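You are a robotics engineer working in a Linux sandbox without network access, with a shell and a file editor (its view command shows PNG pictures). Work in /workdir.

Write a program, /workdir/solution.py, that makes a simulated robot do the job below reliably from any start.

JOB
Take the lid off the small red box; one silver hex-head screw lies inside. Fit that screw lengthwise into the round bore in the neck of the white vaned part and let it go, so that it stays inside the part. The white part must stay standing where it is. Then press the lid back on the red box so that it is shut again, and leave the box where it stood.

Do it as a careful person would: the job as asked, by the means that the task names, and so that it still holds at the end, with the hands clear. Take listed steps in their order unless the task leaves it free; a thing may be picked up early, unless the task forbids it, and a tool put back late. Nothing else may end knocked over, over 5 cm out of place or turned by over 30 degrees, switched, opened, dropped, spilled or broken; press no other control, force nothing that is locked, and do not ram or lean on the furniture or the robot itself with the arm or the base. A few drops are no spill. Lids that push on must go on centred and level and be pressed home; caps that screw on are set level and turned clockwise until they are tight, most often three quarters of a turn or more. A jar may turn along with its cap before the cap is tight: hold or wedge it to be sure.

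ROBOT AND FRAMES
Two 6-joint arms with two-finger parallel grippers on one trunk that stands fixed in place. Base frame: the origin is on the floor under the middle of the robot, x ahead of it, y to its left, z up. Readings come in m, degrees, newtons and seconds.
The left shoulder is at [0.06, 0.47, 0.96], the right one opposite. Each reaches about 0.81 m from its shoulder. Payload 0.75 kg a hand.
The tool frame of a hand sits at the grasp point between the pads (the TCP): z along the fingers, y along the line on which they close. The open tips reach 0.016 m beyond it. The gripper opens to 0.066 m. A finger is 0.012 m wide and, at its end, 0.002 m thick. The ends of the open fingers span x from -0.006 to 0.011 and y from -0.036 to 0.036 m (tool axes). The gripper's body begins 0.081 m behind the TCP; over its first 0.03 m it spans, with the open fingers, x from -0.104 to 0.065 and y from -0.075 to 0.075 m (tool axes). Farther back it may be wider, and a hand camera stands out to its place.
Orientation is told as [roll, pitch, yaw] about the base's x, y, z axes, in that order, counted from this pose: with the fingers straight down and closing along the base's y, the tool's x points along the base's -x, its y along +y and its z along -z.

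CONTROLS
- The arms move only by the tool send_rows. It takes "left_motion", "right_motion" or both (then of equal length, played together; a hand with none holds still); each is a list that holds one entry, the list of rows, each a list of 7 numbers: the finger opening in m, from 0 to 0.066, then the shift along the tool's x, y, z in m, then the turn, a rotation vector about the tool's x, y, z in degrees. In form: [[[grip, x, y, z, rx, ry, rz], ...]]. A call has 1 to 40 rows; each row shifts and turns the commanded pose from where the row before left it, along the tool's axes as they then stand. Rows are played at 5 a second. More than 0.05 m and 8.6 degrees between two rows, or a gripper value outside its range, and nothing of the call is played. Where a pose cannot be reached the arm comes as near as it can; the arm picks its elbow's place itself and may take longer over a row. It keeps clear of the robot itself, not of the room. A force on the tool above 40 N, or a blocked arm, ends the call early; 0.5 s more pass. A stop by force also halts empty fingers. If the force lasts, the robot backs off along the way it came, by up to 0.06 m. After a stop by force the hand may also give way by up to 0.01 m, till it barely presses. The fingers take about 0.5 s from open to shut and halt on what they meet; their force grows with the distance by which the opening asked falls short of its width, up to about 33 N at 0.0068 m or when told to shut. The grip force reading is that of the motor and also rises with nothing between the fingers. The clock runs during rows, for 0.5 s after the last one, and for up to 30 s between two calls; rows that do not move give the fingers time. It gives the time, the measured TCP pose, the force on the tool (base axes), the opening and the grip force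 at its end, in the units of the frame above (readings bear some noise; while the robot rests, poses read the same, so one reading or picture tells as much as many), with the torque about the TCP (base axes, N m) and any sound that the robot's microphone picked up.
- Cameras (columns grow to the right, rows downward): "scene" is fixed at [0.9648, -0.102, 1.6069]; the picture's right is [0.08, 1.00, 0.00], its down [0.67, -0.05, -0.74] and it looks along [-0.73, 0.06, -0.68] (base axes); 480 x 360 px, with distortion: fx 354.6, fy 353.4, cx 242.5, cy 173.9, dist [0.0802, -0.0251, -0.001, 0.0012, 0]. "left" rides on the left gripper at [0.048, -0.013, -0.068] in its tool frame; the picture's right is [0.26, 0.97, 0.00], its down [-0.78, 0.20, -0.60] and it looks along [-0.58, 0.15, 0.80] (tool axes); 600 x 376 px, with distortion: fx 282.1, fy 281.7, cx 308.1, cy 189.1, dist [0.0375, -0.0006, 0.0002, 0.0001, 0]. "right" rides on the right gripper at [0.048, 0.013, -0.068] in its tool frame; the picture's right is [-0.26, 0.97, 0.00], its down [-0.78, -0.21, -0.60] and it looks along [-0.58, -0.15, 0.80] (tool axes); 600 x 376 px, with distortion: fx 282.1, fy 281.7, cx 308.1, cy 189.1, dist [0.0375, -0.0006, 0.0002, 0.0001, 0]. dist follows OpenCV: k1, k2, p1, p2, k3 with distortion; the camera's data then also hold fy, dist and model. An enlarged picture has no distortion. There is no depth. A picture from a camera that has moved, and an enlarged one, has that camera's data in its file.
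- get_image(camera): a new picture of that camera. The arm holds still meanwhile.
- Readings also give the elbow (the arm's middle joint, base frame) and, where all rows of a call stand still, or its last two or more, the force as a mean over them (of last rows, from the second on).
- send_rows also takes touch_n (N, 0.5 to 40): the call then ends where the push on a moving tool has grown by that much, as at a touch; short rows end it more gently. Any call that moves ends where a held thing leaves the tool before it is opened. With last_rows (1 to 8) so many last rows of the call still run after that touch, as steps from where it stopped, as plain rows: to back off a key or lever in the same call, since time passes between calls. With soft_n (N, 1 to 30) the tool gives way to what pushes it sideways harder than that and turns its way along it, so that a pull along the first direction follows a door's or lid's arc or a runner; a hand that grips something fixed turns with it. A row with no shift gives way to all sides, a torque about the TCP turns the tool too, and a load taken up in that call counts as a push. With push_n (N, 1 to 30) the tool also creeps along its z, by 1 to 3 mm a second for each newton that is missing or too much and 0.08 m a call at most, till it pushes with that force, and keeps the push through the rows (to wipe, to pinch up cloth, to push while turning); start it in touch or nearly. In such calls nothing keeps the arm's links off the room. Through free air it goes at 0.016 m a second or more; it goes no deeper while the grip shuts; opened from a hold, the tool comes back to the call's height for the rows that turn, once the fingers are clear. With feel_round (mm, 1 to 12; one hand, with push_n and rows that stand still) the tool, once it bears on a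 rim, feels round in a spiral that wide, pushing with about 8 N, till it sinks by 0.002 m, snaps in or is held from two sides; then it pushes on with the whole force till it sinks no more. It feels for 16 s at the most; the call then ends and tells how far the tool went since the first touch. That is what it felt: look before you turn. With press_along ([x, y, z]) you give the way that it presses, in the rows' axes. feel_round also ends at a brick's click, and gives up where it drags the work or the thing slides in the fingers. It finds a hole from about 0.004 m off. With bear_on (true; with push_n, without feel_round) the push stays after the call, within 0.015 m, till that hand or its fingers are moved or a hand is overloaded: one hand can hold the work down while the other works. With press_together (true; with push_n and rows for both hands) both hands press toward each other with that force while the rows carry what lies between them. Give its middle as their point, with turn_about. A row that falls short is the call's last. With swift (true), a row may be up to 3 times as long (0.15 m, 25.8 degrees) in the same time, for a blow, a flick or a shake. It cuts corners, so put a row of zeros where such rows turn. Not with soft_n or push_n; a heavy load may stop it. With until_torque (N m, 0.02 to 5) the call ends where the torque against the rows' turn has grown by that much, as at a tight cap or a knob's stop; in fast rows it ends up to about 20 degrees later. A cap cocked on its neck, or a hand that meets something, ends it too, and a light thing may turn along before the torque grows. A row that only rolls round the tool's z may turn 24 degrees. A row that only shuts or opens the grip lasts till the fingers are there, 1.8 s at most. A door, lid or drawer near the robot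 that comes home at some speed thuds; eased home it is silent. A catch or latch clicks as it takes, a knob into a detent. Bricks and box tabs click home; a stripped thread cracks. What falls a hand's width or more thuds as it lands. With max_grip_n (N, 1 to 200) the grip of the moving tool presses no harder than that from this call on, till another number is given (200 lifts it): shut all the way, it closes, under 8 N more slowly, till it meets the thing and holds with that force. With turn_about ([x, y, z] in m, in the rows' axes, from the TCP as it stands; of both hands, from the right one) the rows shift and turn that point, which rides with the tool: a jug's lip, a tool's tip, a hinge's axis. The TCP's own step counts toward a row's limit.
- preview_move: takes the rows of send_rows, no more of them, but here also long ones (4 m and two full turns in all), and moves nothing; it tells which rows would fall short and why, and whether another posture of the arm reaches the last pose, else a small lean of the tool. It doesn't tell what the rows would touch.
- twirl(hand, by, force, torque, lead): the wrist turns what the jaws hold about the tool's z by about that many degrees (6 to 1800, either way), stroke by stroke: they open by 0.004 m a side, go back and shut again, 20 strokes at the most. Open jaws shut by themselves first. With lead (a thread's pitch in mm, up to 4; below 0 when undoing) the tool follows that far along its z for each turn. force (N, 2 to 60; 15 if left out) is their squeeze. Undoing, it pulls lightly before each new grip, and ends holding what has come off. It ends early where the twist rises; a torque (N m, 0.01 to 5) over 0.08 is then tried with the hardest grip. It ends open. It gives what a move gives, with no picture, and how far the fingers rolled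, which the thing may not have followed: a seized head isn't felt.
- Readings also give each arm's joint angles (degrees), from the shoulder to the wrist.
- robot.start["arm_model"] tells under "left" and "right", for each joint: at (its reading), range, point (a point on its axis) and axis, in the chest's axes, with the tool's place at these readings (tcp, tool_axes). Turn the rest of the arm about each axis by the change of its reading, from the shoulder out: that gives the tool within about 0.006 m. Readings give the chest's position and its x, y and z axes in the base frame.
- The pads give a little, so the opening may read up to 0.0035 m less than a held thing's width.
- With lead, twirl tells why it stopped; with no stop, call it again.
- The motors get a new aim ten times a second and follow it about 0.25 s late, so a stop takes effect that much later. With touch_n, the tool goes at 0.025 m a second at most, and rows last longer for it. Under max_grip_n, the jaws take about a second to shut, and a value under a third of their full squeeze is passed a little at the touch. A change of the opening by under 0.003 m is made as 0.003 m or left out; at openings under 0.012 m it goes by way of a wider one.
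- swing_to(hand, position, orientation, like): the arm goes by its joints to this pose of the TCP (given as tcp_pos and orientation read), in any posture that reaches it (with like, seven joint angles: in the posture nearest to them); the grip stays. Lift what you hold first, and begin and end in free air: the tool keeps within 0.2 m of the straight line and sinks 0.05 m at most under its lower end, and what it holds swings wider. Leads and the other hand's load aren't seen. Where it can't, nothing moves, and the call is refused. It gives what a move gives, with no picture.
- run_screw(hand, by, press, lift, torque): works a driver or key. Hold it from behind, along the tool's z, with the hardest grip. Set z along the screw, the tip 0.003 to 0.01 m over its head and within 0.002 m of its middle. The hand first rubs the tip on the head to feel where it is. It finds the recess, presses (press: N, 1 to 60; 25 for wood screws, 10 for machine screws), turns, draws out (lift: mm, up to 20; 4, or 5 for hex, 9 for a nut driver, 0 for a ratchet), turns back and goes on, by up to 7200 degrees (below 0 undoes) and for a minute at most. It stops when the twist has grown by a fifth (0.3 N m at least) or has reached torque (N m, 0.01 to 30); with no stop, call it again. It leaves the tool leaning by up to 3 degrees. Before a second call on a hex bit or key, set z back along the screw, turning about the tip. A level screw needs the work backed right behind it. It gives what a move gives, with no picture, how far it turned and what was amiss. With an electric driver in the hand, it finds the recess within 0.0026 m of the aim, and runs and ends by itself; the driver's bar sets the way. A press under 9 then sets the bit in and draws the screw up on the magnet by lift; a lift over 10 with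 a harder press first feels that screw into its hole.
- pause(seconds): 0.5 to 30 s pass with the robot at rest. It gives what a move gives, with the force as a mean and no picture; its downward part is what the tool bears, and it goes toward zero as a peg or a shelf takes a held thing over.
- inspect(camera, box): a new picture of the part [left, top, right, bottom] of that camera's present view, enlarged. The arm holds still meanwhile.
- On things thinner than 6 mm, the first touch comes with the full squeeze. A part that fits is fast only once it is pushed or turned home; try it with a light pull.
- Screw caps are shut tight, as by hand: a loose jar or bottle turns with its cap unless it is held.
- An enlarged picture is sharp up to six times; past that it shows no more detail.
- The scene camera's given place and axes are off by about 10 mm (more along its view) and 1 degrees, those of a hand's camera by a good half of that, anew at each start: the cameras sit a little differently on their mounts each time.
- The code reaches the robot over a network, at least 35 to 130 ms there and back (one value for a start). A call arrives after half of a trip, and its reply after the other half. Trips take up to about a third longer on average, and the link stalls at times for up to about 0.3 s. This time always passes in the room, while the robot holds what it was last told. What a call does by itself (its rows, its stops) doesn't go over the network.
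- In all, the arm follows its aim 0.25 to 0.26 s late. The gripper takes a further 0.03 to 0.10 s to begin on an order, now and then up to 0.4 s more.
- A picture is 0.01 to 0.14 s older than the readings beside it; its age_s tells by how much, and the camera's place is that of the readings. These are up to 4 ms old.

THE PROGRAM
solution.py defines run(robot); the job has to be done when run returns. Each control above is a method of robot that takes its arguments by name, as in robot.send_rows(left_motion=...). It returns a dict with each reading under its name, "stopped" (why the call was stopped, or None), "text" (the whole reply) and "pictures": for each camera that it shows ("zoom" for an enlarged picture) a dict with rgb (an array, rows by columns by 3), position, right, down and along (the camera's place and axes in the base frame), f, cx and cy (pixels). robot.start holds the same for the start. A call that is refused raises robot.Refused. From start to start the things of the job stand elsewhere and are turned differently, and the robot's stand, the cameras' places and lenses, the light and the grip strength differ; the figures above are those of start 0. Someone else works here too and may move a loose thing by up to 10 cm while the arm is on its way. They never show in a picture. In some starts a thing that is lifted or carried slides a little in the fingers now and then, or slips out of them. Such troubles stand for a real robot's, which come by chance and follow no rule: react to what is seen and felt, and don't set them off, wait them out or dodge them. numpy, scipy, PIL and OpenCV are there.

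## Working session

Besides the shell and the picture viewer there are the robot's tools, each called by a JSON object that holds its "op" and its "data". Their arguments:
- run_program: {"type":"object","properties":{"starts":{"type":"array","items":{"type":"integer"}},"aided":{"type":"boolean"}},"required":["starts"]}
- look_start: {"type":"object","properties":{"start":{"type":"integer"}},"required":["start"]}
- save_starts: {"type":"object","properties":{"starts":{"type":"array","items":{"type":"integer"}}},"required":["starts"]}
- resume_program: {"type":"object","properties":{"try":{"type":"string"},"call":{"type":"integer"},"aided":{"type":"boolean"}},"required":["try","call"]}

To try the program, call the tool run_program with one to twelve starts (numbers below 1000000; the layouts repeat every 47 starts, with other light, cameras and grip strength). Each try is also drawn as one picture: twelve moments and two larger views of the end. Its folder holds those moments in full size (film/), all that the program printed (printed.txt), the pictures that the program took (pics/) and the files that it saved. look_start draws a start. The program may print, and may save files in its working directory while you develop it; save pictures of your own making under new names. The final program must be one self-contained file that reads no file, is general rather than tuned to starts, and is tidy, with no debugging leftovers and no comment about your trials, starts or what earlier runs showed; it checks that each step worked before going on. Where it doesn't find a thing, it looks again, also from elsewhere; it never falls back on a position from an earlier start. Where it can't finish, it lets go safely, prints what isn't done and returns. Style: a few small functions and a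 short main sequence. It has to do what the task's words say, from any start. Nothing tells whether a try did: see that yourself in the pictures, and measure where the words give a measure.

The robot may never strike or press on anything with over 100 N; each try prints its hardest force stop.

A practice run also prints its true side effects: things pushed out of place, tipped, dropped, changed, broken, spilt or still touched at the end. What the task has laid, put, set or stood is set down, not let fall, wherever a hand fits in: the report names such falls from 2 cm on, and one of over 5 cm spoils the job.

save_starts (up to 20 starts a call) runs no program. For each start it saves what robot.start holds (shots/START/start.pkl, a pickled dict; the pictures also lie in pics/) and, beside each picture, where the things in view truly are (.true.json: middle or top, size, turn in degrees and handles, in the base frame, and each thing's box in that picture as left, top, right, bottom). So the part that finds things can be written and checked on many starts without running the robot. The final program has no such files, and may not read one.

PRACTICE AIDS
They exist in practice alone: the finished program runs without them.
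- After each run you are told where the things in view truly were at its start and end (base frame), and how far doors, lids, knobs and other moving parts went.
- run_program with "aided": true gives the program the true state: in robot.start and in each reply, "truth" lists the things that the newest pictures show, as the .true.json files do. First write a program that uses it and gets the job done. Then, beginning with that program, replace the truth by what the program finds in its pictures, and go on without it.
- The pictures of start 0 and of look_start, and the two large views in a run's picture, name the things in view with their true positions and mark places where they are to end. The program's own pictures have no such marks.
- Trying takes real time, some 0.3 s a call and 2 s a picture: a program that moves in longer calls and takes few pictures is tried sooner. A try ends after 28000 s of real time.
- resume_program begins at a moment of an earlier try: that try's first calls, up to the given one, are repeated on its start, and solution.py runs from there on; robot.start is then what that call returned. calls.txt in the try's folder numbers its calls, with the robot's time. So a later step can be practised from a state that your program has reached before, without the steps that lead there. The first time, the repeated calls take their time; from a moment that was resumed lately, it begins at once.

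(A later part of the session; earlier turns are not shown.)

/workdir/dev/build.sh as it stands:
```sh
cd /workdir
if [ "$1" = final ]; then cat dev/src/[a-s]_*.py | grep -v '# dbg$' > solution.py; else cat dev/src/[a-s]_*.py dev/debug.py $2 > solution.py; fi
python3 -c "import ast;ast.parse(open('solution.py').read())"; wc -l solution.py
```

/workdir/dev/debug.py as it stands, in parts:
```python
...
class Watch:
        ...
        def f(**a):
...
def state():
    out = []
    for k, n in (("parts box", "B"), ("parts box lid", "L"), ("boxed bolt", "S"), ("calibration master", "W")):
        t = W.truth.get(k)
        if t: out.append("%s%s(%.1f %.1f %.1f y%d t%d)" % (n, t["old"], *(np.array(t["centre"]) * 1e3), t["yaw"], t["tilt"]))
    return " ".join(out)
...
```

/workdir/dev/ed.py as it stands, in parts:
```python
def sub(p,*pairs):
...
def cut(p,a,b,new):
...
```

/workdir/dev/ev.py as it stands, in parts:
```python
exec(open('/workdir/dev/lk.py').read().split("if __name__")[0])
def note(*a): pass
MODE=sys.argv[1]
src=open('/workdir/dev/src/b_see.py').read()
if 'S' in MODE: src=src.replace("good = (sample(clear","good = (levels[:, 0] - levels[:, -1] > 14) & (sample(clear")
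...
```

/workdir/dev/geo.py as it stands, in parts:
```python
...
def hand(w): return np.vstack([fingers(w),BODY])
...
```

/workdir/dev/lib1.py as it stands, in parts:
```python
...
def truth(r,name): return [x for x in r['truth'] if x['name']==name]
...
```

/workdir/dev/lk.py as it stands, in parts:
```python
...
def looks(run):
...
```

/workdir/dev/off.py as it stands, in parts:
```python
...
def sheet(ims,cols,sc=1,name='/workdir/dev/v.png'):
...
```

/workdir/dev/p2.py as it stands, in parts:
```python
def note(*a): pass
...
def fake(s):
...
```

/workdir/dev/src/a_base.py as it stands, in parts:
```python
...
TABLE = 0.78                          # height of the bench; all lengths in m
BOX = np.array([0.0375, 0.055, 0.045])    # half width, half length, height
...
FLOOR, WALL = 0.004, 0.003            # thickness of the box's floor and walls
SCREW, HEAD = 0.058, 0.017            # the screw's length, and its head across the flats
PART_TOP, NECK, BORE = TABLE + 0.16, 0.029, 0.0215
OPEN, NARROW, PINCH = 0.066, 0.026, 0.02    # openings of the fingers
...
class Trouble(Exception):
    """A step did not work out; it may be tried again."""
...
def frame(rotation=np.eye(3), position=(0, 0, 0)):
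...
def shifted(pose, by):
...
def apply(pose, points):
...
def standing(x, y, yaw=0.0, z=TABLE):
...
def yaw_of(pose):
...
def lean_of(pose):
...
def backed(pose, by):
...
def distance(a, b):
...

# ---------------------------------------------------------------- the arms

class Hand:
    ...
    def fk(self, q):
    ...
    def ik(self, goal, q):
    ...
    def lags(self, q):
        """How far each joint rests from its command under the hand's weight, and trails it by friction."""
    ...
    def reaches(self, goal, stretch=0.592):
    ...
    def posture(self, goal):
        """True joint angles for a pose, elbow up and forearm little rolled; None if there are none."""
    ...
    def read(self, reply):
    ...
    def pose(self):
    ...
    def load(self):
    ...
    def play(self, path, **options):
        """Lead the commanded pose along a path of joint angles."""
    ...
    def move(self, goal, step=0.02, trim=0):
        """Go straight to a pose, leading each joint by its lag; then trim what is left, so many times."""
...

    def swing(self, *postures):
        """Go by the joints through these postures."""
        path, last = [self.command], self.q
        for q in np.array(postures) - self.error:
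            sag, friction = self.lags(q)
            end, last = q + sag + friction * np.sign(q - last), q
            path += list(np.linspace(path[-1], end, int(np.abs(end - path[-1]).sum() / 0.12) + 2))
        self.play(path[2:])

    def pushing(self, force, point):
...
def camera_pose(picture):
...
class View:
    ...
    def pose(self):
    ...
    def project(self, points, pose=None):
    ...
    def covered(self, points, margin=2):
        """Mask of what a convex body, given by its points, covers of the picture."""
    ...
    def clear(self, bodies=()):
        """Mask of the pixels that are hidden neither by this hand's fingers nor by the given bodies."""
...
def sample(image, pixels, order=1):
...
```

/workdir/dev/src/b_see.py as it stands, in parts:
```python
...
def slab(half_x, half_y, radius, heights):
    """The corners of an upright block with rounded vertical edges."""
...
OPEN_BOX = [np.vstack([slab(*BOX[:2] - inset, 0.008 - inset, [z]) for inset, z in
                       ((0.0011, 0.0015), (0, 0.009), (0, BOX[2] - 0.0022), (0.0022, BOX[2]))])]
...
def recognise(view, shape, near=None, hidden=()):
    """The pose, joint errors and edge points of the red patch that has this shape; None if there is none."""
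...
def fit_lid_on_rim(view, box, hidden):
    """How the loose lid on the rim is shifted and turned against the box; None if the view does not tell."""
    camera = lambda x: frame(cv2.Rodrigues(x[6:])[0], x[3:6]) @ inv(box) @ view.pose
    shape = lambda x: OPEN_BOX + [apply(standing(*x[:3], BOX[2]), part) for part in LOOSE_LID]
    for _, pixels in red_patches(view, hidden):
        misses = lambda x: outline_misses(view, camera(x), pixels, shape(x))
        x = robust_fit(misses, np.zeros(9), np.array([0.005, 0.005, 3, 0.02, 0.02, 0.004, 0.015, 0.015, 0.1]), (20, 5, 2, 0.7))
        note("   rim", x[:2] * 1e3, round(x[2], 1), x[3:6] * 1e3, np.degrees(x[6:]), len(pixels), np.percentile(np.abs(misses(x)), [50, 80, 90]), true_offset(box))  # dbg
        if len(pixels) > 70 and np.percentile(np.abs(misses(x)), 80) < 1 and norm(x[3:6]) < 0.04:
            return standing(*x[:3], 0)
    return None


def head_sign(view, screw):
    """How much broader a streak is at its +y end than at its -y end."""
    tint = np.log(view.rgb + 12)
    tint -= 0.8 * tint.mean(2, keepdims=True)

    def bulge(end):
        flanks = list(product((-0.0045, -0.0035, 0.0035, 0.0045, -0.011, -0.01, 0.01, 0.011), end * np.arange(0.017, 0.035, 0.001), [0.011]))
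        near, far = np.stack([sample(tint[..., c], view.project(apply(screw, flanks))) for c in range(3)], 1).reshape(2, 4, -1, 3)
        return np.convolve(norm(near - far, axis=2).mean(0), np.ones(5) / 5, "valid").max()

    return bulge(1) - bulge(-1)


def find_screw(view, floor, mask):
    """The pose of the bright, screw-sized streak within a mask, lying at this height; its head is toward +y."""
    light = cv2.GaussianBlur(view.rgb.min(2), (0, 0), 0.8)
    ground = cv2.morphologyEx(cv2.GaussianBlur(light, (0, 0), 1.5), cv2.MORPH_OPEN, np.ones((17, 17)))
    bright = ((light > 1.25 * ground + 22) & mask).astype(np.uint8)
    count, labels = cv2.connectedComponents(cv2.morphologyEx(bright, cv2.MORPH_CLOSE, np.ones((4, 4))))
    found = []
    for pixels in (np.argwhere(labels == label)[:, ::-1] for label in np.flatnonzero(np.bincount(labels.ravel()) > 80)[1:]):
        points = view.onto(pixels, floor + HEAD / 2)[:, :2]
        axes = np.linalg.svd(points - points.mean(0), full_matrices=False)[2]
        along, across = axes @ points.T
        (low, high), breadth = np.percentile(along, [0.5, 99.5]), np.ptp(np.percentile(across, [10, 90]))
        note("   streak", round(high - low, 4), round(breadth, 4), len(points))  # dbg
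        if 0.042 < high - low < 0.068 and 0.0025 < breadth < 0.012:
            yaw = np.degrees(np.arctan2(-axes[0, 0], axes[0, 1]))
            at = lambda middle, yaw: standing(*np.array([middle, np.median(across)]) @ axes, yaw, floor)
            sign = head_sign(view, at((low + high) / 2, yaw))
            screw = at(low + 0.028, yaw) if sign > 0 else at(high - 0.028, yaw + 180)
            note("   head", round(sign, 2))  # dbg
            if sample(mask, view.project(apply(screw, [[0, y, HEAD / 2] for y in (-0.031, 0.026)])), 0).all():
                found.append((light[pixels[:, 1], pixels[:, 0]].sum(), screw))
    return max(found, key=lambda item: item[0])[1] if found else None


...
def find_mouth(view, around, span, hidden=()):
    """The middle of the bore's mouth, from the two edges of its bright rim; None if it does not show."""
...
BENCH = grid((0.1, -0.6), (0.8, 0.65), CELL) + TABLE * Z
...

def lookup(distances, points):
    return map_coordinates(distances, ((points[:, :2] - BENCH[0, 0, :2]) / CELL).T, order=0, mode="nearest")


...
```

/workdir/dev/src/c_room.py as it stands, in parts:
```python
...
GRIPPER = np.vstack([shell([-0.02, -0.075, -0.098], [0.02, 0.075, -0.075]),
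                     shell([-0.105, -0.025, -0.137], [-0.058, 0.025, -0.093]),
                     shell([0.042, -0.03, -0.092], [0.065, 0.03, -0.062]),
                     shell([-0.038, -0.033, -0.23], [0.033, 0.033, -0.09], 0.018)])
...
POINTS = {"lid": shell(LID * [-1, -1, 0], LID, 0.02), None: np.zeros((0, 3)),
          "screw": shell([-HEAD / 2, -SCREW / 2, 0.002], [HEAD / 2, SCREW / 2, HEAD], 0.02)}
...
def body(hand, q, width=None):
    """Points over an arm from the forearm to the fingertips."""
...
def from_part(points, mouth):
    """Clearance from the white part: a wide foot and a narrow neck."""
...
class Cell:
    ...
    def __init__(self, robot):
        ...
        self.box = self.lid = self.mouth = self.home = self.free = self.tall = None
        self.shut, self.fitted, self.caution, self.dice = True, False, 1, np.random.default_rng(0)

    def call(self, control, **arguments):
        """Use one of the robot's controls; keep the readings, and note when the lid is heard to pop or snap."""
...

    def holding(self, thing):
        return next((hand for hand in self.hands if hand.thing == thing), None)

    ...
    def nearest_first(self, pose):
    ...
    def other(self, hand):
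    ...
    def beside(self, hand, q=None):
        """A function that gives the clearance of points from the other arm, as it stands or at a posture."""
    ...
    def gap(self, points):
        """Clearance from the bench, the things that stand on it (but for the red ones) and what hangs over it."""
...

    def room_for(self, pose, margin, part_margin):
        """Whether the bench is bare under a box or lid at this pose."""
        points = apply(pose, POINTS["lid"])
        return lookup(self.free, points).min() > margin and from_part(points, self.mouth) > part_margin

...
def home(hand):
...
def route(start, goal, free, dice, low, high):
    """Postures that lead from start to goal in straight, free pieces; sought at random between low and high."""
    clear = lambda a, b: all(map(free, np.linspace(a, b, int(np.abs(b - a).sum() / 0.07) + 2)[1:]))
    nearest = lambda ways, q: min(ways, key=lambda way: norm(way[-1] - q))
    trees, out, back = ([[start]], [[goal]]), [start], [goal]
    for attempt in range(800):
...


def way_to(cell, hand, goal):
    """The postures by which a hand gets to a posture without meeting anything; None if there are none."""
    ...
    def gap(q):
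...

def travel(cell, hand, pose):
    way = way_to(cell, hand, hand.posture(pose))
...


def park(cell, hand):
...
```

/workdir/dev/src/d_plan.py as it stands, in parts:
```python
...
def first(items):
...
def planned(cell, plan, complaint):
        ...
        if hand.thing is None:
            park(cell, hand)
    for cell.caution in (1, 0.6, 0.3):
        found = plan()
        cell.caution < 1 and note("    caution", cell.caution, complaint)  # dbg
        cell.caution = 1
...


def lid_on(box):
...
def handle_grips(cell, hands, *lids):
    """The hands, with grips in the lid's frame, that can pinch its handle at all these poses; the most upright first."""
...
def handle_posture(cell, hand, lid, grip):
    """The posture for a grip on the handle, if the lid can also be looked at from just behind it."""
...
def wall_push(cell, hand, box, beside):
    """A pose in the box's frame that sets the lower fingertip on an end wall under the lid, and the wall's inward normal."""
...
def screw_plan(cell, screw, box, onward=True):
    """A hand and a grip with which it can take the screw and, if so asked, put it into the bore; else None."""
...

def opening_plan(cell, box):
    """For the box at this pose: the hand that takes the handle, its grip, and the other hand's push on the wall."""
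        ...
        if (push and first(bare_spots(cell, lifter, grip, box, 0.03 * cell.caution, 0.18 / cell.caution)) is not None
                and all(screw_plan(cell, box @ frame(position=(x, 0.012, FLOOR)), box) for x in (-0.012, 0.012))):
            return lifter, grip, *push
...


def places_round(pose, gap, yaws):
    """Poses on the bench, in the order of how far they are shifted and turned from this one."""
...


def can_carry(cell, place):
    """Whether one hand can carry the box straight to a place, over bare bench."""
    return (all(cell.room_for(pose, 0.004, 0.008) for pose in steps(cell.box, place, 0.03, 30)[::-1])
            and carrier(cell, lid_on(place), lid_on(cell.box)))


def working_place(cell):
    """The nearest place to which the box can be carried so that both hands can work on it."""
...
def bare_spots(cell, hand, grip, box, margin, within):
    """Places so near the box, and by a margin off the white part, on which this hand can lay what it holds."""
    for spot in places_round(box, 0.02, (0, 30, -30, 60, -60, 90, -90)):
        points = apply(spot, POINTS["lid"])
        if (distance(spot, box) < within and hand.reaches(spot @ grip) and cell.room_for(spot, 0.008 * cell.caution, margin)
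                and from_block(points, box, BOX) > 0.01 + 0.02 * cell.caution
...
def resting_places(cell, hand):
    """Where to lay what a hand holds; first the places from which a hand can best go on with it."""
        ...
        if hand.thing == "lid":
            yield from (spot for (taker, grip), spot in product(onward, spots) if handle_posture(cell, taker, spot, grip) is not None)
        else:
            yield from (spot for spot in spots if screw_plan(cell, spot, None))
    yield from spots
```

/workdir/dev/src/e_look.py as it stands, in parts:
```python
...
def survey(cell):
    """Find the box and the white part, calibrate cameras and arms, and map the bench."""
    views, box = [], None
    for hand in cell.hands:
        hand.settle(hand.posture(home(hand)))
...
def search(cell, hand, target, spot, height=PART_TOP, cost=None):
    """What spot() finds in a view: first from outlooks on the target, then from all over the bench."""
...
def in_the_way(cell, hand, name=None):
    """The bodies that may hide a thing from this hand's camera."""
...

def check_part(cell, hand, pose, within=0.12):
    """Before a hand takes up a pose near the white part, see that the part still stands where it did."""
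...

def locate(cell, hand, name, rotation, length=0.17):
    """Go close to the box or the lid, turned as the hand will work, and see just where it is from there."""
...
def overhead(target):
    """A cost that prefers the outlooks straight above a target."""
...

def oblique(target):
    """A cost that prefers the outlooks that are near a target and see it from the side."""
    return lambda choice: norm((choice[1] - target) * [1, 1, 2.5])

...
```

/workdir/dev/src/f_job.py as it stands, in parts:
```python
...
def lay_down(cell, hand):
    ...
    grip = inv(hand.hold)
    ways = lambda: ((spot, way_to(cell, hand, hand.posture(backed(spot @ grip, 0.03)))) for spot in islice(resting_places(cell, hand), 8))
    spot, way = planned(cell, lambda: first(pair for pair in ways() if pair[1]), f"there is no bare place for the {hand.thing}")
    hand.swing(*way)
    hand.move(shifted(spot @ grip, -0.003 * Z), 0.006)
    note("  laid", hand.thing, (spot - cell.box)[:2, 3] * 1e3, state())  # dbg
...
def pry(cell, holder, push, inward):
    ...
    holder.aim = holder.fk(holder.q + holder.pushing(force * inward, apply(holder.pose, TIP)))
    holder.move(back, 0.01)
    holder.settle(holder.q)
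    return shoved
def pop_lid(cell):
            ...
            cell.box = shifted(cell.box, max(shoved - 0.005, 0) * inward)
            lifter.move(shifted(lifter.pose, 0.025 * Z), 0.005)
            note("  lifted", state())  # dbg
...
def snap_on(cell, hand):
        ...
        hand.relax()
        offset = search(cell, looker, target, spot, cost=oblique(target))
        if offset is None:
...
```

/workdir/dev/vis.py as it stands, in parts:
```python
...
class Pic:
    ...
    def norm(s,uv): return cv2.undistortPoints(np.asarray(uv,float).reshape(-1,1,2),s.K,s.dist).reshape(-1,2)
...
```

```bash
cd /workdir; cat > /tmp/e1.py <<'EOF'
exec(open('/workdir/dev/ed.py').read())
sub('src/a_base.py','''    def swing(self, *postures):
        """Go by the joints through these postures."""
        path, last = [self.command], self.q
        for q in np.array(postures) - self.error:
            sag, friction = self.lags(q)
            end, last = q + sag + friction * np.sign(q - last), q
            path += list(np.linspace(path[-1], end, int(np.abs(end - path[-1]).sum() / 0.12) + 2))
        self.play(path[2:])
''','''    def swing(self, postures):
        """Go by the joints through a close row of postures."""
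        path, last = [], self.q
        for q in np.array(postures) - self.error:
            sag, friction = self.lags(q)
            path.append(q + sag + friction * np.sign(q - last))
            last = q
        self.play(path)
''','''# ---------------------------------------------------------------- the arms''','''def joint_steps(a, b, length):
    return list(np.linspace(a, b, int(np.abs(b - a).sum() / length) + 2)[1:])


# ---------------------------------------------------------------- the arms''')
sub('src/b_see.py','[0.005, 0.005, 3, 0.02, 0.02, 0.004, 0.015, 0.015, 0.1]','[0.005, 0.005, 1, 0.02, 0.02, 0.002, 0.005, 0.005, 0.1]',
'''def lookup(distances, points):''','''def overview(picture):
    """The brightness of the scene camera's picture over the cells of BENCH, at the height of the white part's vanes."""
    K = np.array([[picture["f"], 0, picture["cx"]], [0, picture.get("fy", picture["f"]), picture["cy"]], [0, 0, 1]])
    points = apply(inv(camera_pose(picture)), BENCH.reshape(-1, 3) + 0.08 * Z)
    pixels = cv2.projectPoints(points, np.zeros(3), np.zeros(3), K, np.array(picture.get("dist", [0.0] * 5)))[0]
    return sample(cv2.GaussianBlur(picture["rgb"].min(2), (0, 0), 1), pixels.reshape(*BENCH.shape[:2], 2))


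def lookup(distances, points):''')
sub('src/c_room.py','''        self.shut, self.fitted, self.caution, self.dice = True, False, 1, np.random.default_rng(0)
''','''        self.shut, self.fitted, self.stirred, self.caution = True, False, False, 1
        self.brightest, self.dice = overview(robot.start["pictures"]["scene"]), np.random.default_rng(0)
''','''    def holding(self, thing):''','''    def glance(self):
        """Whether the scene camera shows something white round the white part where it has never shown any."""
        light = overview(self.call("get_image", camera="scene")["pictures"]["scene"])
        near = norm(BENCH[..., :2] - self.mouth[:2], axis=2) < 0.16
        fresh = near & (light > 1.4 * self.brightest + 10) & (light > 0.6 * np.percentile(self.brightest[near], 98))
        self.brightest = np.maximum(self.brightest, light)
        fresh.sum() > 3 and note("    glance", fresh.sum(), state()[-32:])  # dbg
        return fresh.sum() > 30

    def holding(self, thing):''',
'''    def room_for(self, pose, margin, part_margin):
        """Whether the bench is bare under a box or lid at this pose."""
        points = apply(pose, POINTS["lid"])
''','''    def room_for(self, points, margin, part_margin):
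        """Whether the bench is bare under these points."""
''','all(map(free, np.linspace(a, b, int(np.abs(b - a).sum() / 0.07) + 2)[1:]))','all(map(free, joint_steps(a, b, 0.07)))',
'''def travel(cell, hand, pose):''','''def follow(cell, hand, way):
    """Swing along a way; low beside the white part go by short stages, and see after each that it has not been moved."""
    path = [q for a, b in zip([hand.angles] + way, way) for q in joint_steps(a, b, 0.12)]
    while path:
        start, count = apply(hand.pose, GRIPPER), 1
        for q in path[1:]:
            points = np.vstack([body(hand, q), apply(hand.fk(q), hand.load)])
            low, step = points[points[:, 2] < PART_TOP + 0.025], apply(hand.fk(q), GRIPPER) - start
            if len(low) and step[:, 2].min() < 0.01 and norm(step, axis=1).max() > 0.045 and from_part(low, cell.mouth) < 0.11:
                break
            count += 1
        hand.swing(path[:count])
        path = path[count:]
        if path and cell.glance():
            cell.stirred = True
            raise Trouble("something has moved beside the white part")


def travel(cell, hand, pose):''','    hand.swing(*way)\n','    follow(cell, hand, way)\n')
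sub('src/c_room.py','if len(low) and step','if cell.mouth is not None and len(low) and step')
sub('src/d_plan.py','''            park(cell, hand)
    for cell.caution''','''            park(cell, hand)
    if cell.stirred:
        find_part(cell, first(hand for hand in cell.hands if hand.thing is None), overhead(cell.mouth))
    for cell.caution''',
'all(cell.room_for(pose, 0.004, 0.008) for','all(cell.room_for(apply(pose, POINTS["lid"]), 0.004, 0.008) for',
'points = apply(spot, POINTS["lid"])','points = apply(spot, POINTS[hand.thing or "lid"])','cell.room_for(spot, 0.008','cell.room_for(points, 0.008',
'''                and all(screw_plan(cell, box @ frame(position=(x, 0.012, FLOOR)), box) for x in (-0.012, 0.012))):''',
'''                and all(screw_plan(cell, place @ frame(position=(x, 0.012, FLOOR)), place)
                        for place, x in product((box, box @ frame(position=0.02 * push[1])), (-0.012, 0.012)))):''')
sub('src/e_look.py','hand.swing(*way)','follow(cell, hand, way)',
'''    views, box = [], None
''','''    views, box, cell.mouth = [], None, None
''')
cut('src/e_look.py','def check_part(','def locate(','''def find_part(cell, hand, cost):
    """Look where the white part stands now; gives whether that is elsewhere than before."""
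    cell.stirred = False
    mouth = search(cell, hand, cell.mouth, lambda view: find_mouth(view, cell.mouth, 0.14, in_the_way(cell, view.hand)), cost=cost)
    if mouth is None:
        raise Trouble("the white part is not to be seen")
    moved = norm((mouth - cell.mouth)[:2]) > 0.022
    if moved:
        cell.mouth = np.r_[mouth[:2], PART_TOP]
        cell.glance()
    return moved


def check_part(cell, hand, pose, within=0.12):
    """Before a hand takes up a pose near the white part, see that the part still stands where it did."""
    near = hand.posture(pose)
    cost = lambda choice: norm((choice[0] - near) * [2, 2, 2, 1, 1, 0.5]) + 3 * norm((choice[1] - cell.mouth)[:2])
    if near is not None and from_part(body(hand, near), cell.mouth) < within and find_part(cell, hand, cost):
        raise Trouble("the white part has been moved")


''')
sub('src/e_look.py','''def oblique(target):
    """A cost that prefers the outlooks that are near a target and see it from the side."""
    return lambda choice: norm((choice[1] - target) * [1, 1, 2.5])''','''def oblique(target, dice):
    """A cost that prefers the outlooks that see a target from the side, and not always the same one."""
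    return lambda choice: norm((choice[1] - target) * [1, 1, 2.5]) * dice.uniform(1, 1.2)''')
sub('src/f_job.py','hand.swing(*way)','follow(cell, hand, way)','backed(spot @ grip, 0.03)','backed(spot @ grip, 0.07)',
'hand.move(shifted(spot @ grip, -0.003 * Z), 0.006)','''hand.move(backed(spot @ grip, 0.02))
    hand.move(shifted(spot @ grip, -0.003 * Z), 0.006)''',
'search(cell, looker, target, spot, cost=oblique(target))','search(cell, looker, target, spot, TABLE + 0.08, oblique(target, cell.dice))',
'''    holder.move(back, 0.01)
''','''    note("  drawing back", state()[:64])  # dbg
    holder.move(shifted(holder.pose, (0.008 * Z if cell.shut is False else 0) - 0.003 * inward))
    holder.move(shifted(back, 0.012 * Z), 0.01)
    note("  drawn back", state()[:64])  # dbg
''','lifter.move(shifted(lifter.pose, 0.025 * Z), 0.005)','lifter.move(backed(lifter.pose, 0.025), 0.005)')
EOF
python3 /tmp/e1.py; sed -n 1,12p dev/ed.py
cat > /tmp/q3.py <<'EOF'
import sys; S=list(map(int,sys.argv[1:])); sys.argv=['x']
exec(open('/workdir/dev/p2.py').read().split("if __name__")[0])
rng=np.random.default_rng(1)
for s in S:
    c=fake(s); box=c.box; t=time.time()
    c.box=box if opening_plan(c,box) else working_place(c)
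    if c.box is None: print(s,'NO PLACE'); continue
    A,grip,push,inw=opening_plan(c,c.box); t0=time.time()-t; st=c.box
    A.q=A.ik(backed(lid_on(c.box)@grip,.035),A.posture(lid_on(c.box)@grip)); A.thing='lid'; A.hold=inv(grip); A.grip=0; c.shut=False
    c.box=shifted(c.box,.012*c.box[:3,:3]@inw); t=time.time()
    for k,spot in enumerate(islice(resting_places(c,A),8)):
        w=way_to(c,A,A.posture(backed(spot@grip,.07)))
        if w: break
    else: print(s,'NO SPOT'); continue
    t1=time.time()-t
    A.thing=None; A.grip=OPEN; A.q=A.posture(home(A)); c.lid=spot
    print(s,box[:2,3],(st-box)[:2,3],round(yaw_of(st)),A.name[0],round(lean_of(grip)),'spot',k,(spot-c.box)[:2,3],round(t0),round(t1),end=' | ',flush=True)
    m0=c.mouth
    for trial in range(4):
        while True:
            a=rng.uniform(0,6.28); c.mouth=m0+rng.uniform(.06,.1)*np.array([np.cos(a),np.sin(a),0])
            if from_part(apply(c.box,POINTS['lid']),c.mouth)>.03 and from_part(apply(c.lid,POINTS['lid']),c.mouth)>.01 and c.mouth[0]>.3: break
        screw=c.box@frame(position=(0,.012,FLOOR))
        if screw_plan(c,screw,c.box): print('ok',end=' '); continue
        p=screw_plan(c,screw,c.box,False)
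        if not p: print('UNREACH',end=' '); continue
        h,g=p; h.thing='screw'; h.hold=inv(g); h.grip=0; t=time.time()
        for c.caution in (1,.6,.3):
            sp=next(resting_places(c,h),None); pl=sp is not None and screw_plan(c,sp,None)
            if pl: break
        print('H'+h.name[0] if pl else 'FAIL'+h.name[0],c.caution,sp is not None and (sp-c.box)[:2,3],c.mouth[:2],round(time.time()-t),end='; ',flush=True); c.caution=1
        h.thing=None; h.grip=OPEN
    print()
EOF
export OMP_NUM_THREADS=1 OPENBLAS_NUM_THREADS=1; (timeout 570 python3 /tmp/q3.py 3 7 25 33 42 45 22 43 19 12 34 13 35 39 26 1 36 11 44 8 46 9 20 30 15 17 32 37 40 > /tmp/p1.txt 2>&1 &  timeout 570 python3 /tmp/q3.py  4 16 21 23 27 29 6 14 24 10 31 28 41 18 0 38 2 5 > /tmp/p2.txt 2>&1; wait); cat /tmp/p1.txt /tmp/p2.txt | sed 's/  */ /g; s/0\././g; s/\. / /g'
```

```text
def sub(p,*pairs):
    p='/workdir/dev/'+p; s=open(p).read()
    for a,b in zip(pairs[::2],pairs[1::2]):
        assert a in s,(p,a); s=s.replace(a,b)
    open(p,'w').write(s)
def cut(p,a,b,new):
    p='/workdir/dev/'+p; s=open(p).read(); i=s.index(a); j=s.index(b,i) if b else len(s)
    open(p,'w').write(s[:i]+new+s[j:])
3 [ .48 -.29] [-.06 .06] 0 r 0 spot 0 [ .12 -.04] 3 0 | ok ok ok ok 
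7 [ .43 -.25] [-.03 .03] 0 r 12 spot 0 [-.06 .16] 2 1 | ok ok ok ok 
25 [ .38 -.24] [ .] 40 r 0 spot 0 [-.1 .12] 2 1 | ok ok ok ok 
33 [ .43 -.23] [-.06 -.03] 20 r 0 spot 0 [ .12 - ] 6 1 | ok ok ok ok 
42 NO SPOT
45 [ .43 -.22] [ .] 20 r 0 spot 0 [-.1 -.04] 1 0 | ok ok ok ok 
22 [ .43 -.21] [ .] 0 r 0 spot 0 [ .12 -.06] 1 0 | ok ok ok ok 
43 [ .43 -.17] [-.06 -.03] 40 r 0 spot 0 [ .14 -.04] 8 0 | ok ok ok ok 
19 [ .43 -.17] [ .] 20 r 0 spot 0 [-.1 -.04] 1 0 | ok ok ok ok 
12 [ .48 -.15] [ .] 60 r 0 spot 0 [-.08 -.08] 3 0 | ok ok ok ok 
34 [ .43 -.14] [ .] 20 r 0 spot 0 [-.1 -.04] 1 0 | ok ok ok ok 
13 [ .43 -.13] [ .] 0 r 0 spot 0 [ .1 -.14] 0 1 | ok ok ok ok 
35 [ .43 -.13] [ .] 0 r 0 spot 0 [- -.16] 1 1 | ok ok ok ok 
39 [ .38 -.12] [ .03 -.03] 20 r 0 spot 0 [-.1 -.04] 5 1 | ok ok ok ok 
26 [ .43 -.12] [ .] 40 r 0 spot 0 [-.08 -.08] 2 0 | ok ok ok ok 
1 [ .38 -.11] [ .] 20 r 0 spot 0 [-.1 -.04] 1 1 | ok ok ok ok 
36 [ .48 -.11] [ .] 20 r 0 spot 0 [-.1 -.04] 1 1 | Hr 1 [-.1 .08] [.5 .25] 2; ok ok ok 
11 [ .43 -.1 ] [ .] 40 r 0 spot 0 [-.08 -.08] 2 1 | ok ok ok ok 
44 [ .38 -.1 ] [-.03 -.06] 20 r 12 spot 0 [ .12 -.06] 9 0 | ok ok ok ok 
8 [ .42 -.1 ] [ .] 0 r 0 spot 0 [- -.16] 1 1 | Hr 1 [-.12 - ] [.44 .22] 3; Hr 1 [-.12 - ] [.58 .16] 3; ok Hr 1 [-.12 - ] [.55 .2 ] 3; 
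46 [ .41 -.1 ] [-.03 -.03] 20 r 12 spot 0 [-.1 -.04] 3 1 | ok ok ok ok 
9 [ .48 -.1 ] [-.03  ] 20 r 0 spot 0 [ .04 -.14] 2 1 | Hr 1 [-.1 .08] [.59 .14] 1; ok ok ok 
20 [ .38 -.1 ] [-.03 -.06] 0 r 0 spot 0 [ .12 -.08] 4 0 | ok ok ok ok 
30 [ .43 -.1 ] [ .] 20 r 0 spot 0 [-.1 -.04] 1 1 | ok ok Hr 1 [-.1 .08] [.5 .2] 2; ok 
15 [ .43 -.09] [ .] 40 r 0 spot 0 [-.06 -.1 ] 1 0 | ok ok ok ok 
17 [ .43 -.09] [ .] 0 r 0 spot 0 [ .12 -.12] 1 1 | ok ok ok ok 
32 [ .38 -.09] [  -.03] 20 r 0 spot 0 [-.1 -.04] 3 0 | ok ok ok ok 
37 [ .43 -.08] [ .] 40 r 0 spot 0 [-.08 -.08] 1 1 | Hr 1 [-.12 .02] [.53 .16] 1; ok ok ok 
40 [ .48 -.07] [  -.03] 20 r 0 spot 0 [-.1 -.04] 2 1 | ok Hr 1 [-.12 .06] [.45 .23] 2; ok ok 
4 [ .43 -.06] [-.03 .03] 0 r 0 spot 0 [- -.16] 21 1 | ok ok ok ok 
16 [ .43 -.06] [ .] 0 r 0 spot 0 [- -.16] 1 1 | ok ok Hr 1 [-.12 - ] [.49 .21] 2; Hr 1 [-.12 - ] [.51 .2 ] 2; 
21 [ .41 -.05] [ .03] 0 l 12 spot 0 [-.12 - ] 15 0 | ok ok ok ok 
23 [ .45 -.05] [-.03 .03] 0 r 0 spot 0 [- -.16] 12 1 | ok ok ok ok 
27 [ .55 -.05] [-.06 -.06] 20 r 0 spot 0 [-.1 -.04] 4 1 | ok ok Hr 1 [-.1 .08] [.51 .18] 2; ok 
29 [ .43 -.05] [ .] 20 r 0 spot 0 [-.1 -.04] 1 1 | ok ok Hr 1 [-.12 .06] [.57 .2 ] 1; Hr 1 [-.12 .06] [.55 .21] 1; 
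6 [ .43 -.02] [ .] 20 r 0 spot 0 [-.08 -.1 ] 1 1 | ok ok ok ok 
14 [ .43 -.02] [ .] 20 r 12 spot 0 [-.1 -.04] 1 1 | ok ok ok ok 
24 [ .43 - ] [ .] 0 l 12 spot 1 [.1 .14] 1 9 | ok ok ok ok 
10 [.37  ] [ .] 0 l 0 spot 0 [-.04 .14] 1 1 | ok ok ok ok 
31 [.48 .03] [-.06  ] 20 r 12 spot 0 [ .04 -.14] 8 1 | ok ok ok ok 
28 [.43 .04] [ .] 0 l 0 spot 0 [-.1 .14] 1 0 | ok ok ok ok 
41 [.43 .05] [ .] 0 l 0 spot 0 [.1 .14] 1 0 | ok ok ok ok 
18 [.43 .06] [ .] 0 l 12 spot 0 [-.1 -.14] 1 0 | ok ok ok ok 
0 [.43 .07] [ .] 0 l 0 spot 0 [.1 .14] 1 1 | ok ok ok ok 
38 [.38 .08] [ .] 0 l 0 spot 0 [.12 .04] 0 0 | ok ok ok ok 
2 [.43 .11] [ .] 0 l 0 spot 0 [-.1 -.14] 0 0 | ok ok ok ok 
5 [.43 .12] [ .] 0 l 0 spot 0 [-.1 -.14] 1 0 | ok ok ok ok 
```

```bash
cd /workdir; grep "  head \|^... screw " runs/113_start23/printed.txt | cut -c1-60 | tr '\n' ';' | sed 's/  */ /g'; echo; grep "  head \|^... screw " runs/113_start5/printed.txt | cut -c1-60 | tr '\n' ';'| sed 's/  */ /g'; cat > /tmp/r3.py <<'EOF'
import sys; sys.argv=['x']
exec(open('/workdir/dev/lk.py').read().split("if __name__")[0])
ims=[]
for s,lo,hi in ((23,160,270),(5,120,265)):
    c,get,all_=looks(f'113_start{s}')
    for n in all_:
        if not lo<n<hi: continue
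        v=get(n); t=v.truth['boxed bolt']
        if t['old']: continue
        m=v.project(np.array([t['centre']]))[0].astype(int); m=np.clip(m,[70,70],[530,306]); im=np.ascontiguousarray(np.clip(v.rgb,0,255).astype(np.uint8)[m[1]-70:m[1]+70,m[0]-70:m[0]+70]); cv2.putText(im,f'{s}:{n}',(3,14),0,.45,(255,255,0),1); ims.append(im)
sheet(ims[:28],7,1.5)
EOF
python3 /tmp/r3.py
```

```text
137 head -0.38;137 screw True [ 1. 11.4] -0.8 B(437.0 -60.0 802.0 y-66 t0);163 head 0.04;163 screw False [-114.9 -174.4] 176.3 B(438.0 -58.0 802.0 y-;166 head 0.19;187 head -0.13;187 screw False [-114.3 -173.7] -3.4 B(438.0 -58.0 802.0 y-6;190 head -0.24;196 head 0.12;196 screw False [-115.1 -168.2] 176.4 B(438.0 -58.0 802.0 y-;199 head 0.19;225 head 0.06;225 screw False [-116.4 -167.6] 175.9 B(438.0 -58.0 802.0 y-;228 head 0.2;254 head -0.09;254 screw False [-114.8 -177.3] -3.9 B(438.0 -58.0 802.0 y-6;258 head -0.24;264 head 0.03;264 screw False [-114.6 -169. ] 177.3 B(438.0 -58.0 802.0 y-;267 head 0.17;
 98 head 0.05; 98 screw True [-1.1 10.2] 179.4 B(471.0 -12.0 802.0 y-106 t;125 head -0.11;125 screw False [ -3.3 -139.6] -4.4 B(471.0 -12.0 802.0 y-1;129 head -0.07;155 head -0.13;155 screw False [ -6. -144.7] -4.0 B(471.0 -12.0 802.0 y-1;159 head -0.09;185 head -0.11;185 screw False [ -5.4 -140.5] -4.3 B(471.0 -12.0 802.0 y-1;189 head 0.0;218 head 0.05;218 screw False [ -7.2 -137.4] 178.2 B(471.0 -12.0 802.0 y-;222 head 0.28;231 head -0.11;231 screw False [ -5.9 -143.2] -3.3 B(471.0 -12.0 802.0 y-1;235 head -0.06;261 head -0.1;261 screw False [ -5.4 -142.7] -4.0 B(471.0 -12.0 802.0 y-1;265 head -0.05;
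```

View /workdir/dev/v.png

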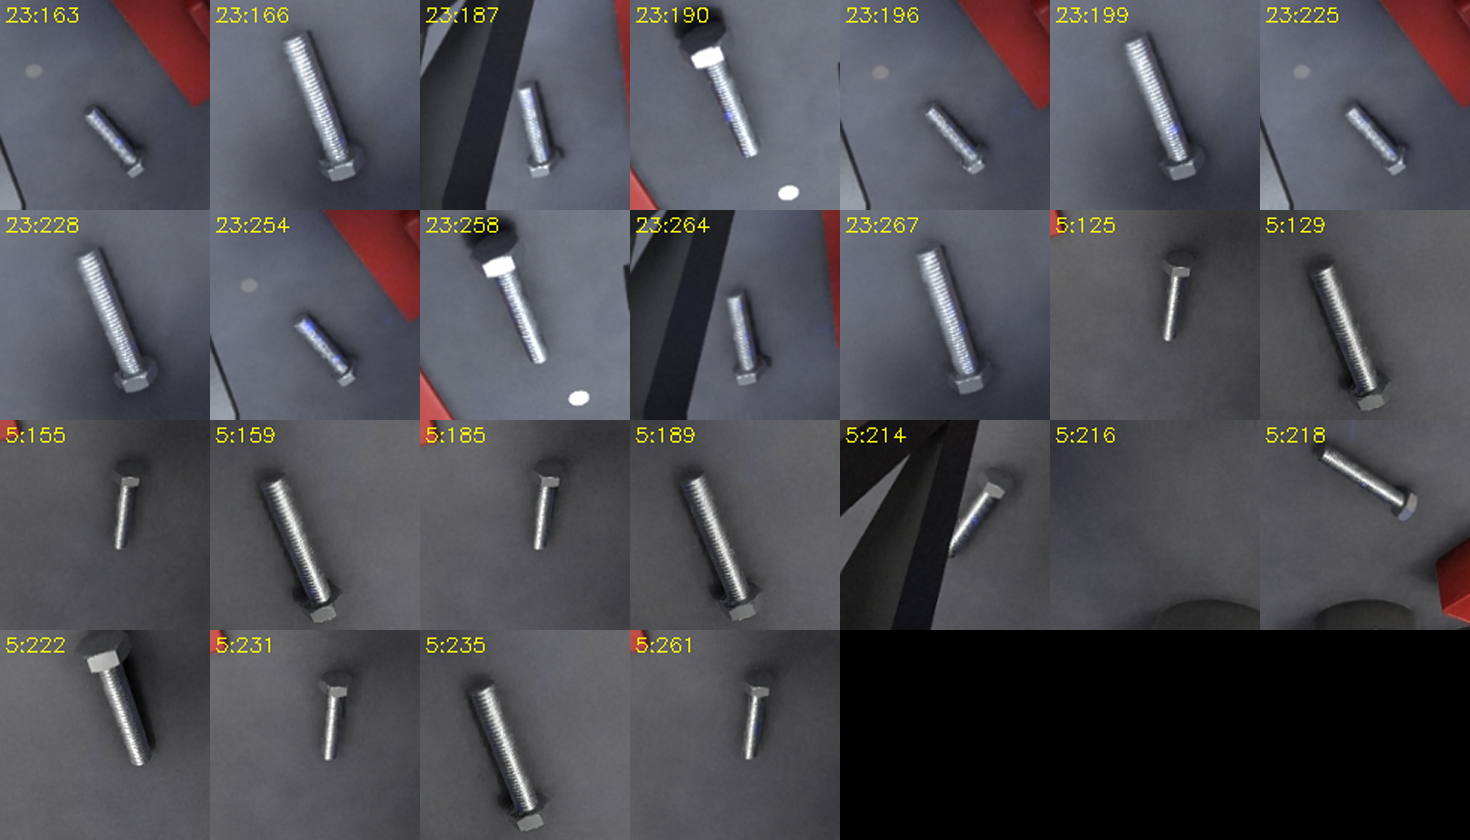

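```bash
cd /workdir; cat > /tmp/r4.py <<'EOF'
import sys; sys.argv=['x']
exec(open('/workdir/dev/lk.py').read().split("if __name__")[0])
def note(*a): pass
import os
old=head_sign
def new(view, screw, lo=0.0065, hi=0.0105, k=0.5, sg=0.6):
    tint = np.log(cv2.GaussianBlur(view.rgb,(0,0),sg) + 12)
    tint -= k * tint.mean(2, keepdims=True)
    middle, axis = apply(screw, HEAD / 2 * Z), screw[:3, 1]
    across = np.cross(axis, view.pose[:3, 3] - middle); across/=norm(across)
    flanks = np.outer(np.r_[-np.linspace(lo,hi,5), np.linspace(lo,hi,5)], across)
    def edges(end):
        points = middle + flanks + end * np.arange(0.014, 0.037, 0.001)[:, None, None] * axis
        levels = np.stack([sample(tint[..., c], view.project(points)) for c in range(3)], -1)
        return np.mean(norm(levels[2:] - levels[:-2], axis=2) ** 2)
    return np.log(edges(1) / edges(-1))
R=[]
def head_sign(view,screw):
    R.append((screw,old(view,screw),new(view,screw),new(view,screw,k=0.8),new(view,screw,.0075,.0105,0.5),new(view,screw,.005,.0095,0.6),new(view,screw,.0065,.0105,0.6,1))); return 1
rows=[]
for run in sorted(glob.glob('/workdir/runs/1[01]*/looks.pkl')):
    name=run.split('/')[-2]
    try: c,get,ns=looks(name)
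    except Exception as e: continue
    st,P=pickle.load(open(run,'rb'))
    for p in P:
        t=p['truth'].get('boxed bolt')
        if not t or t['old'] or t['centre'][2]>.8 or abs(t['tilt'])>9: continue
        v=get(p['n']); floor=TABLE+FLOOR*(t['centre'][2]>.791); true=standing(*t['centre'][:2],t['yaw']+90,floor)
        if distance(v.pose,true)>.4: continue
        mask=v.covered(apply(true,POINTS['screw']),25)&v.clear()
        if floor>TABLE:
            b=p['truth']['parts box']; f=recognise(v,OPEN_BOX,standing(*b['centre'][:2],b['yaw']+90))
            if not f: continue
            v.hand.error=f[1]; inside = [v.covered(apply(f[0], slab(*BOX[:2] - WALL, 0.003, heights)), 0) for heights in ([BOX[2]], [FLOOR, HEAD])]
            mask=inside[0]&inside[1]&v.clear()
        R.clear(); 
        if find_screw(v,floor,mask) is None or len(R)!=1: continue
        sg=np.sign(R[0][0][:3,1]@true[:3,1]); rows.append((name,p['n'],floor>TABLE,distance(v.pose,true),*(sg*np.array(R[0][1:]))))
A=np.array([r[2:] for r in rows],float)
for inbox in (0,1):
    a=A[A[:,0]==inbox][:,2:]; print(inbox,len(a),'wrong',(a<=0).sum(0),'min',a.min(0),'p10',np.percentile(a,10,axis=0),'med',np.median(a,0))
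for r in rows:
    if min(r[5:])<0.3: print(r[:3],np.array(r[3:]))
EOF
python3 /tmp/r4.py
```

```text
0 23 wrong [2 0 0 0 0 0] min [-0.09  0.76  0.41  0.55  0.64  0.68] p10 [0.01 1.14 1.2  1.12 1.58 1.14] med [0.11 1.95 1.69 2.02 2.28 1.86]
1 151 wrong [2 0 0 0 0 0] min [-0.14  0.77  0.45  0.62  0.62  0.96] p10 [0.12 2.11 1.94 1.86 2.23 2.05] med [0.23 3.59 3.35 3.7  3.49 3.59]
```

```bash
cd /workdir; cat > /tmp/q4.py <<'EOF'
import sys; sys.argv=['x']
exec(open('/workdir/dev/p2.py').read().split("if __name__")[0])
c=fake(42); box=c.box
c.box=box if opening_plan(c,box) else working_place(c)
A,grip,push,inw=opening_plan(c,c.box)
A.q=A.ik(backed(lid_on(c.box)@grip,.035),A.posture(lid_on(c.box)@grip)); A.thing='lid'; A.hold=inv(grip); A.grip=0; c.shut=False
c.box=shifted(c.box,.012*c.box[:3,:3]@inw); print(c.box[:2,3],yaw_of(c.box),lean_of(grip),np.degrees(A.q))
for k,spot in enumerate(islice(resting_places(c,A),10)):
    q=A.posture(backed(spot@grip,.07)); t=time.time()
    print((spot-c.box)[:2,3],yaw_of(spot),q is not None and np.degrees(q),q is not None and c.gap(body(A,q)),bool(way_to(c,A,q)),time.time()-t)
EOF
python3 /tmp/q4.py
```

```text
[ 0.4  -0.23] 20.0 11.999999999999988 [34.19 28.77 84.62  2.99 78.33 13.24]
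[ 0.14 -0.04] 20.0 False False False 1.2636184692382812e-05
[ 0.14 -0.04] 20.0 False False False 1.1444091796875e-05
[ 0.14 -0.04] 20.0 False False False 9.5367431640625e-06
[ 0.14 -0.04] 20.0 False False False 8.58306884765625e-06
[ 0.14 -0.04] 20.0 False False False 8.58306884765625e-06
[ 0.14 -0.04] 20.0 False False False 6.9141387939453125e-06
[ 0.14 -0.04] 20.0 False False False 6.198883056640625e-06
[ 0.14 -0.04] 20.0 False False False 7.62939453125e-06
[ 0.14 -0.04] 20.0 False False False 9.298324584960938e-06
[ 0.14 -0.04] 20.0 False False False 8.344650268554688e-06
```

```bash
cd /workdir; cat > /tmp/e1.py <<'EOF'
exec(open('/workdir/dev/ed.py').read())
cut('src/b_see.py','def head_sign(','def find_screw(','''def head_sign(view, screw):
    """How much more the edges of a head stand out beside a streak at its +y end than at its -y end."""
    tint = np.log(cv2.GaussianBlur(view.rgb, (0, 0), 1) + 12)
    tint -= 0.6 * tint.mean(2, keepdims=True)
    middle, axis = apply(screw, HEAD / 2 * Z), screw[:3, 1]
    across = np.cross(axis, view.pose[:3, 3] - middle)
    flanks = middle + np.outer(np.outer([1, -1], np.linspace(0.0065, 0.0105, 5)), across / norm(across))

    def edges(end):
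        pixels = view.project(flanks + end * np.arange(0.014, 0.037, 0.001)[:, None, None] * axis)
        levels = np.array([sample(tint[..., colour], pixels) for colour in range(3)])
        return norm(levels[:, 2:] - levels[:, :-2])

    return edges(1) - edges(-1)


''')
sub('src/d_plan.py','''        if (distance(spot, box) < within and hand.reaches(spot @ grip) and cell.room_for(points, 0.008 * cell.caution, margin)
                and from_block''','''        if (distance(spot, box) < within and hand.reaches(backed(spot @ grip, 0.07))
                and cell.room_for(points, 0.008 * cell.caution, margin) and from_block''',
'''            yield from (spot for (taker, grip), spot in product(onward, spots) if handle_posture(cell, taker, spot, grip) is not None)
''','''            for taker, grip in onward:
                for i, spot in enumerate(spots):
                    if spot is not None and handle_posture(cell, taker, spot, grip) is not None:
                        spots[i] = None
                        yield spot
''','    yield from spots\n','    yield from (spot for spot in spots if spot is not None)\n')
EOF
python3 /tmp/e1.py; sed -n '/^def bare_spots/,$p' dev/src/d_plan.py; python3 /tmp/q4.py | head -5; bash dev/build.sh
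```

```text
def bare_spots(cell, hand, grip, box, margin, within):
    """Places so near the box, and by a margin off the white part, on which this hand can lay what it holds."""
    for spot in places_round(box, 0.02, (0, 30, -30, 60, -60, 90, -90)):
        points = apply(spot, POINTS[hand.thing or "lid"])
        if (distance(spot, box) < within and hand.reaches(backed(spot @ grip, 0.07))
                and cell.room_for(points, 0.008 * cell.caution, margin) and from_block(points, box, BOX) > 0.01 + 0.02 * cell.caution
                and (cell.lid is None or from_block(points, cell.lid, LID_BLOCK) > 0.01)
                and from_block(apply(spot @ grip, finger_points(OPEN)), box, BOX) > 0.01 + 0.012 * cell.caution):
            q = handle_posture(cell, hand, spot, grip)
            if q is not None and from_part(body(hand, q), cell.mouth) > margin:
                yield spot


def resting_places(cell, hand):
    """Where to lay what a hand holds; first the places from which a hand can best go on with it."""
    box = aligned(cell.box, hand.pose @ hand.hold)
    onward = list(handle_grips(cell, cell.nearest_first(box), lid_on(box)))
    for margin, within in (0.11, 0.2), (0.06, 0.2), (0.015, 0.2), (0.015, 1):
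        spots = list(islice(bare_spots(cell, hand, inv(hand.hold), box, margin, within), 300))
        if hand.thing == "lid":
            for taker, grip in onward:
                for i, spot in enumerate(spots):
                    if spot is not None and handle_posture(cell, taker, spot, grip) is not None:
                        spots[i] = None
                        yield spot
        else:
            yield from (spot for spot in spots if screw_plan(cell, spot, None))
    yield from (spot for spot in spots if spot is not None)
[ 0.4  -0.23] 20.0 11.999999999999988 [34.19 28.77 84.62  2.99 78.33 13.24]
1606 solution.py
```

```bash
cd /workdir; cat > /tmp/e1.py <<'EOF'
exec(open('/workdir/dev/ed.py').read())
sub('src/d_plan.py','''            for taker, grip in onward:
                for i, spot in enumerate(spots):
                    if spot is not None and handle_posture(cell, taker, spot, grip) is not None:
                        spots[i] = None
                        yield spot
''','''            yield from (spot for (taker, grip), spot in product(onward, spots) if handle_posture(cell, taker, spot, grip) is not None)
''','    yield from (spot for spot in spots if spot is not None)\n','    yield from spots\n')
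cut('src/d_plan.py','def opening_plan(','def places_round(','''def can_go_on(cell, lifter, grip, box):
    """Whether, with the box at this pose, the lid can be laid aside and the screw be brought to the bore."""
    return (first(bare_spots(cell, lifter, grip, box, 0.03 * cell.caution, 0.18 / cell.caution)) is not None
            and all(screw_plan(cell, box @ frame(position=(x, 0.012, FLOOR)), box) for x in (-0.012, 0.012)))


def opening_plan(cell, box):
    """For the box at this pose: the hand that takes the handle, its grip, and the other hand's push on the wall."""
    for lifter, grip in handle_grips(cell, cell.nearest_first(box), lid_on(box)):
        if lean_of(grip) > 13 / cell.caution:
            break
        holder = cell.other(lifter)
        push = wall_push(cell, holder, box, cell.beside(holder, lifter.posture(lid_on(box) @ grip)))
        if push and all(can_go_on(cell, lifter, grip, box @ frame(position=shove * push[1])) for shove in (0, 0.018)):
            return lifter, grip, *push
    return None


''')
sub('src/f_job.py','islice(resting_places(cell, hand), 8)','islice(resting_places(cell, hand), 16)','(0.008 * Z if cell.shut is False else 0) - 0.003 * inward','0.008 * Z * (not cell.shut) - 0.003 * inward')
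EOF
python3 /tmp/e1.py; bash dev/build.sh
```

```text
1606 solution.py
```

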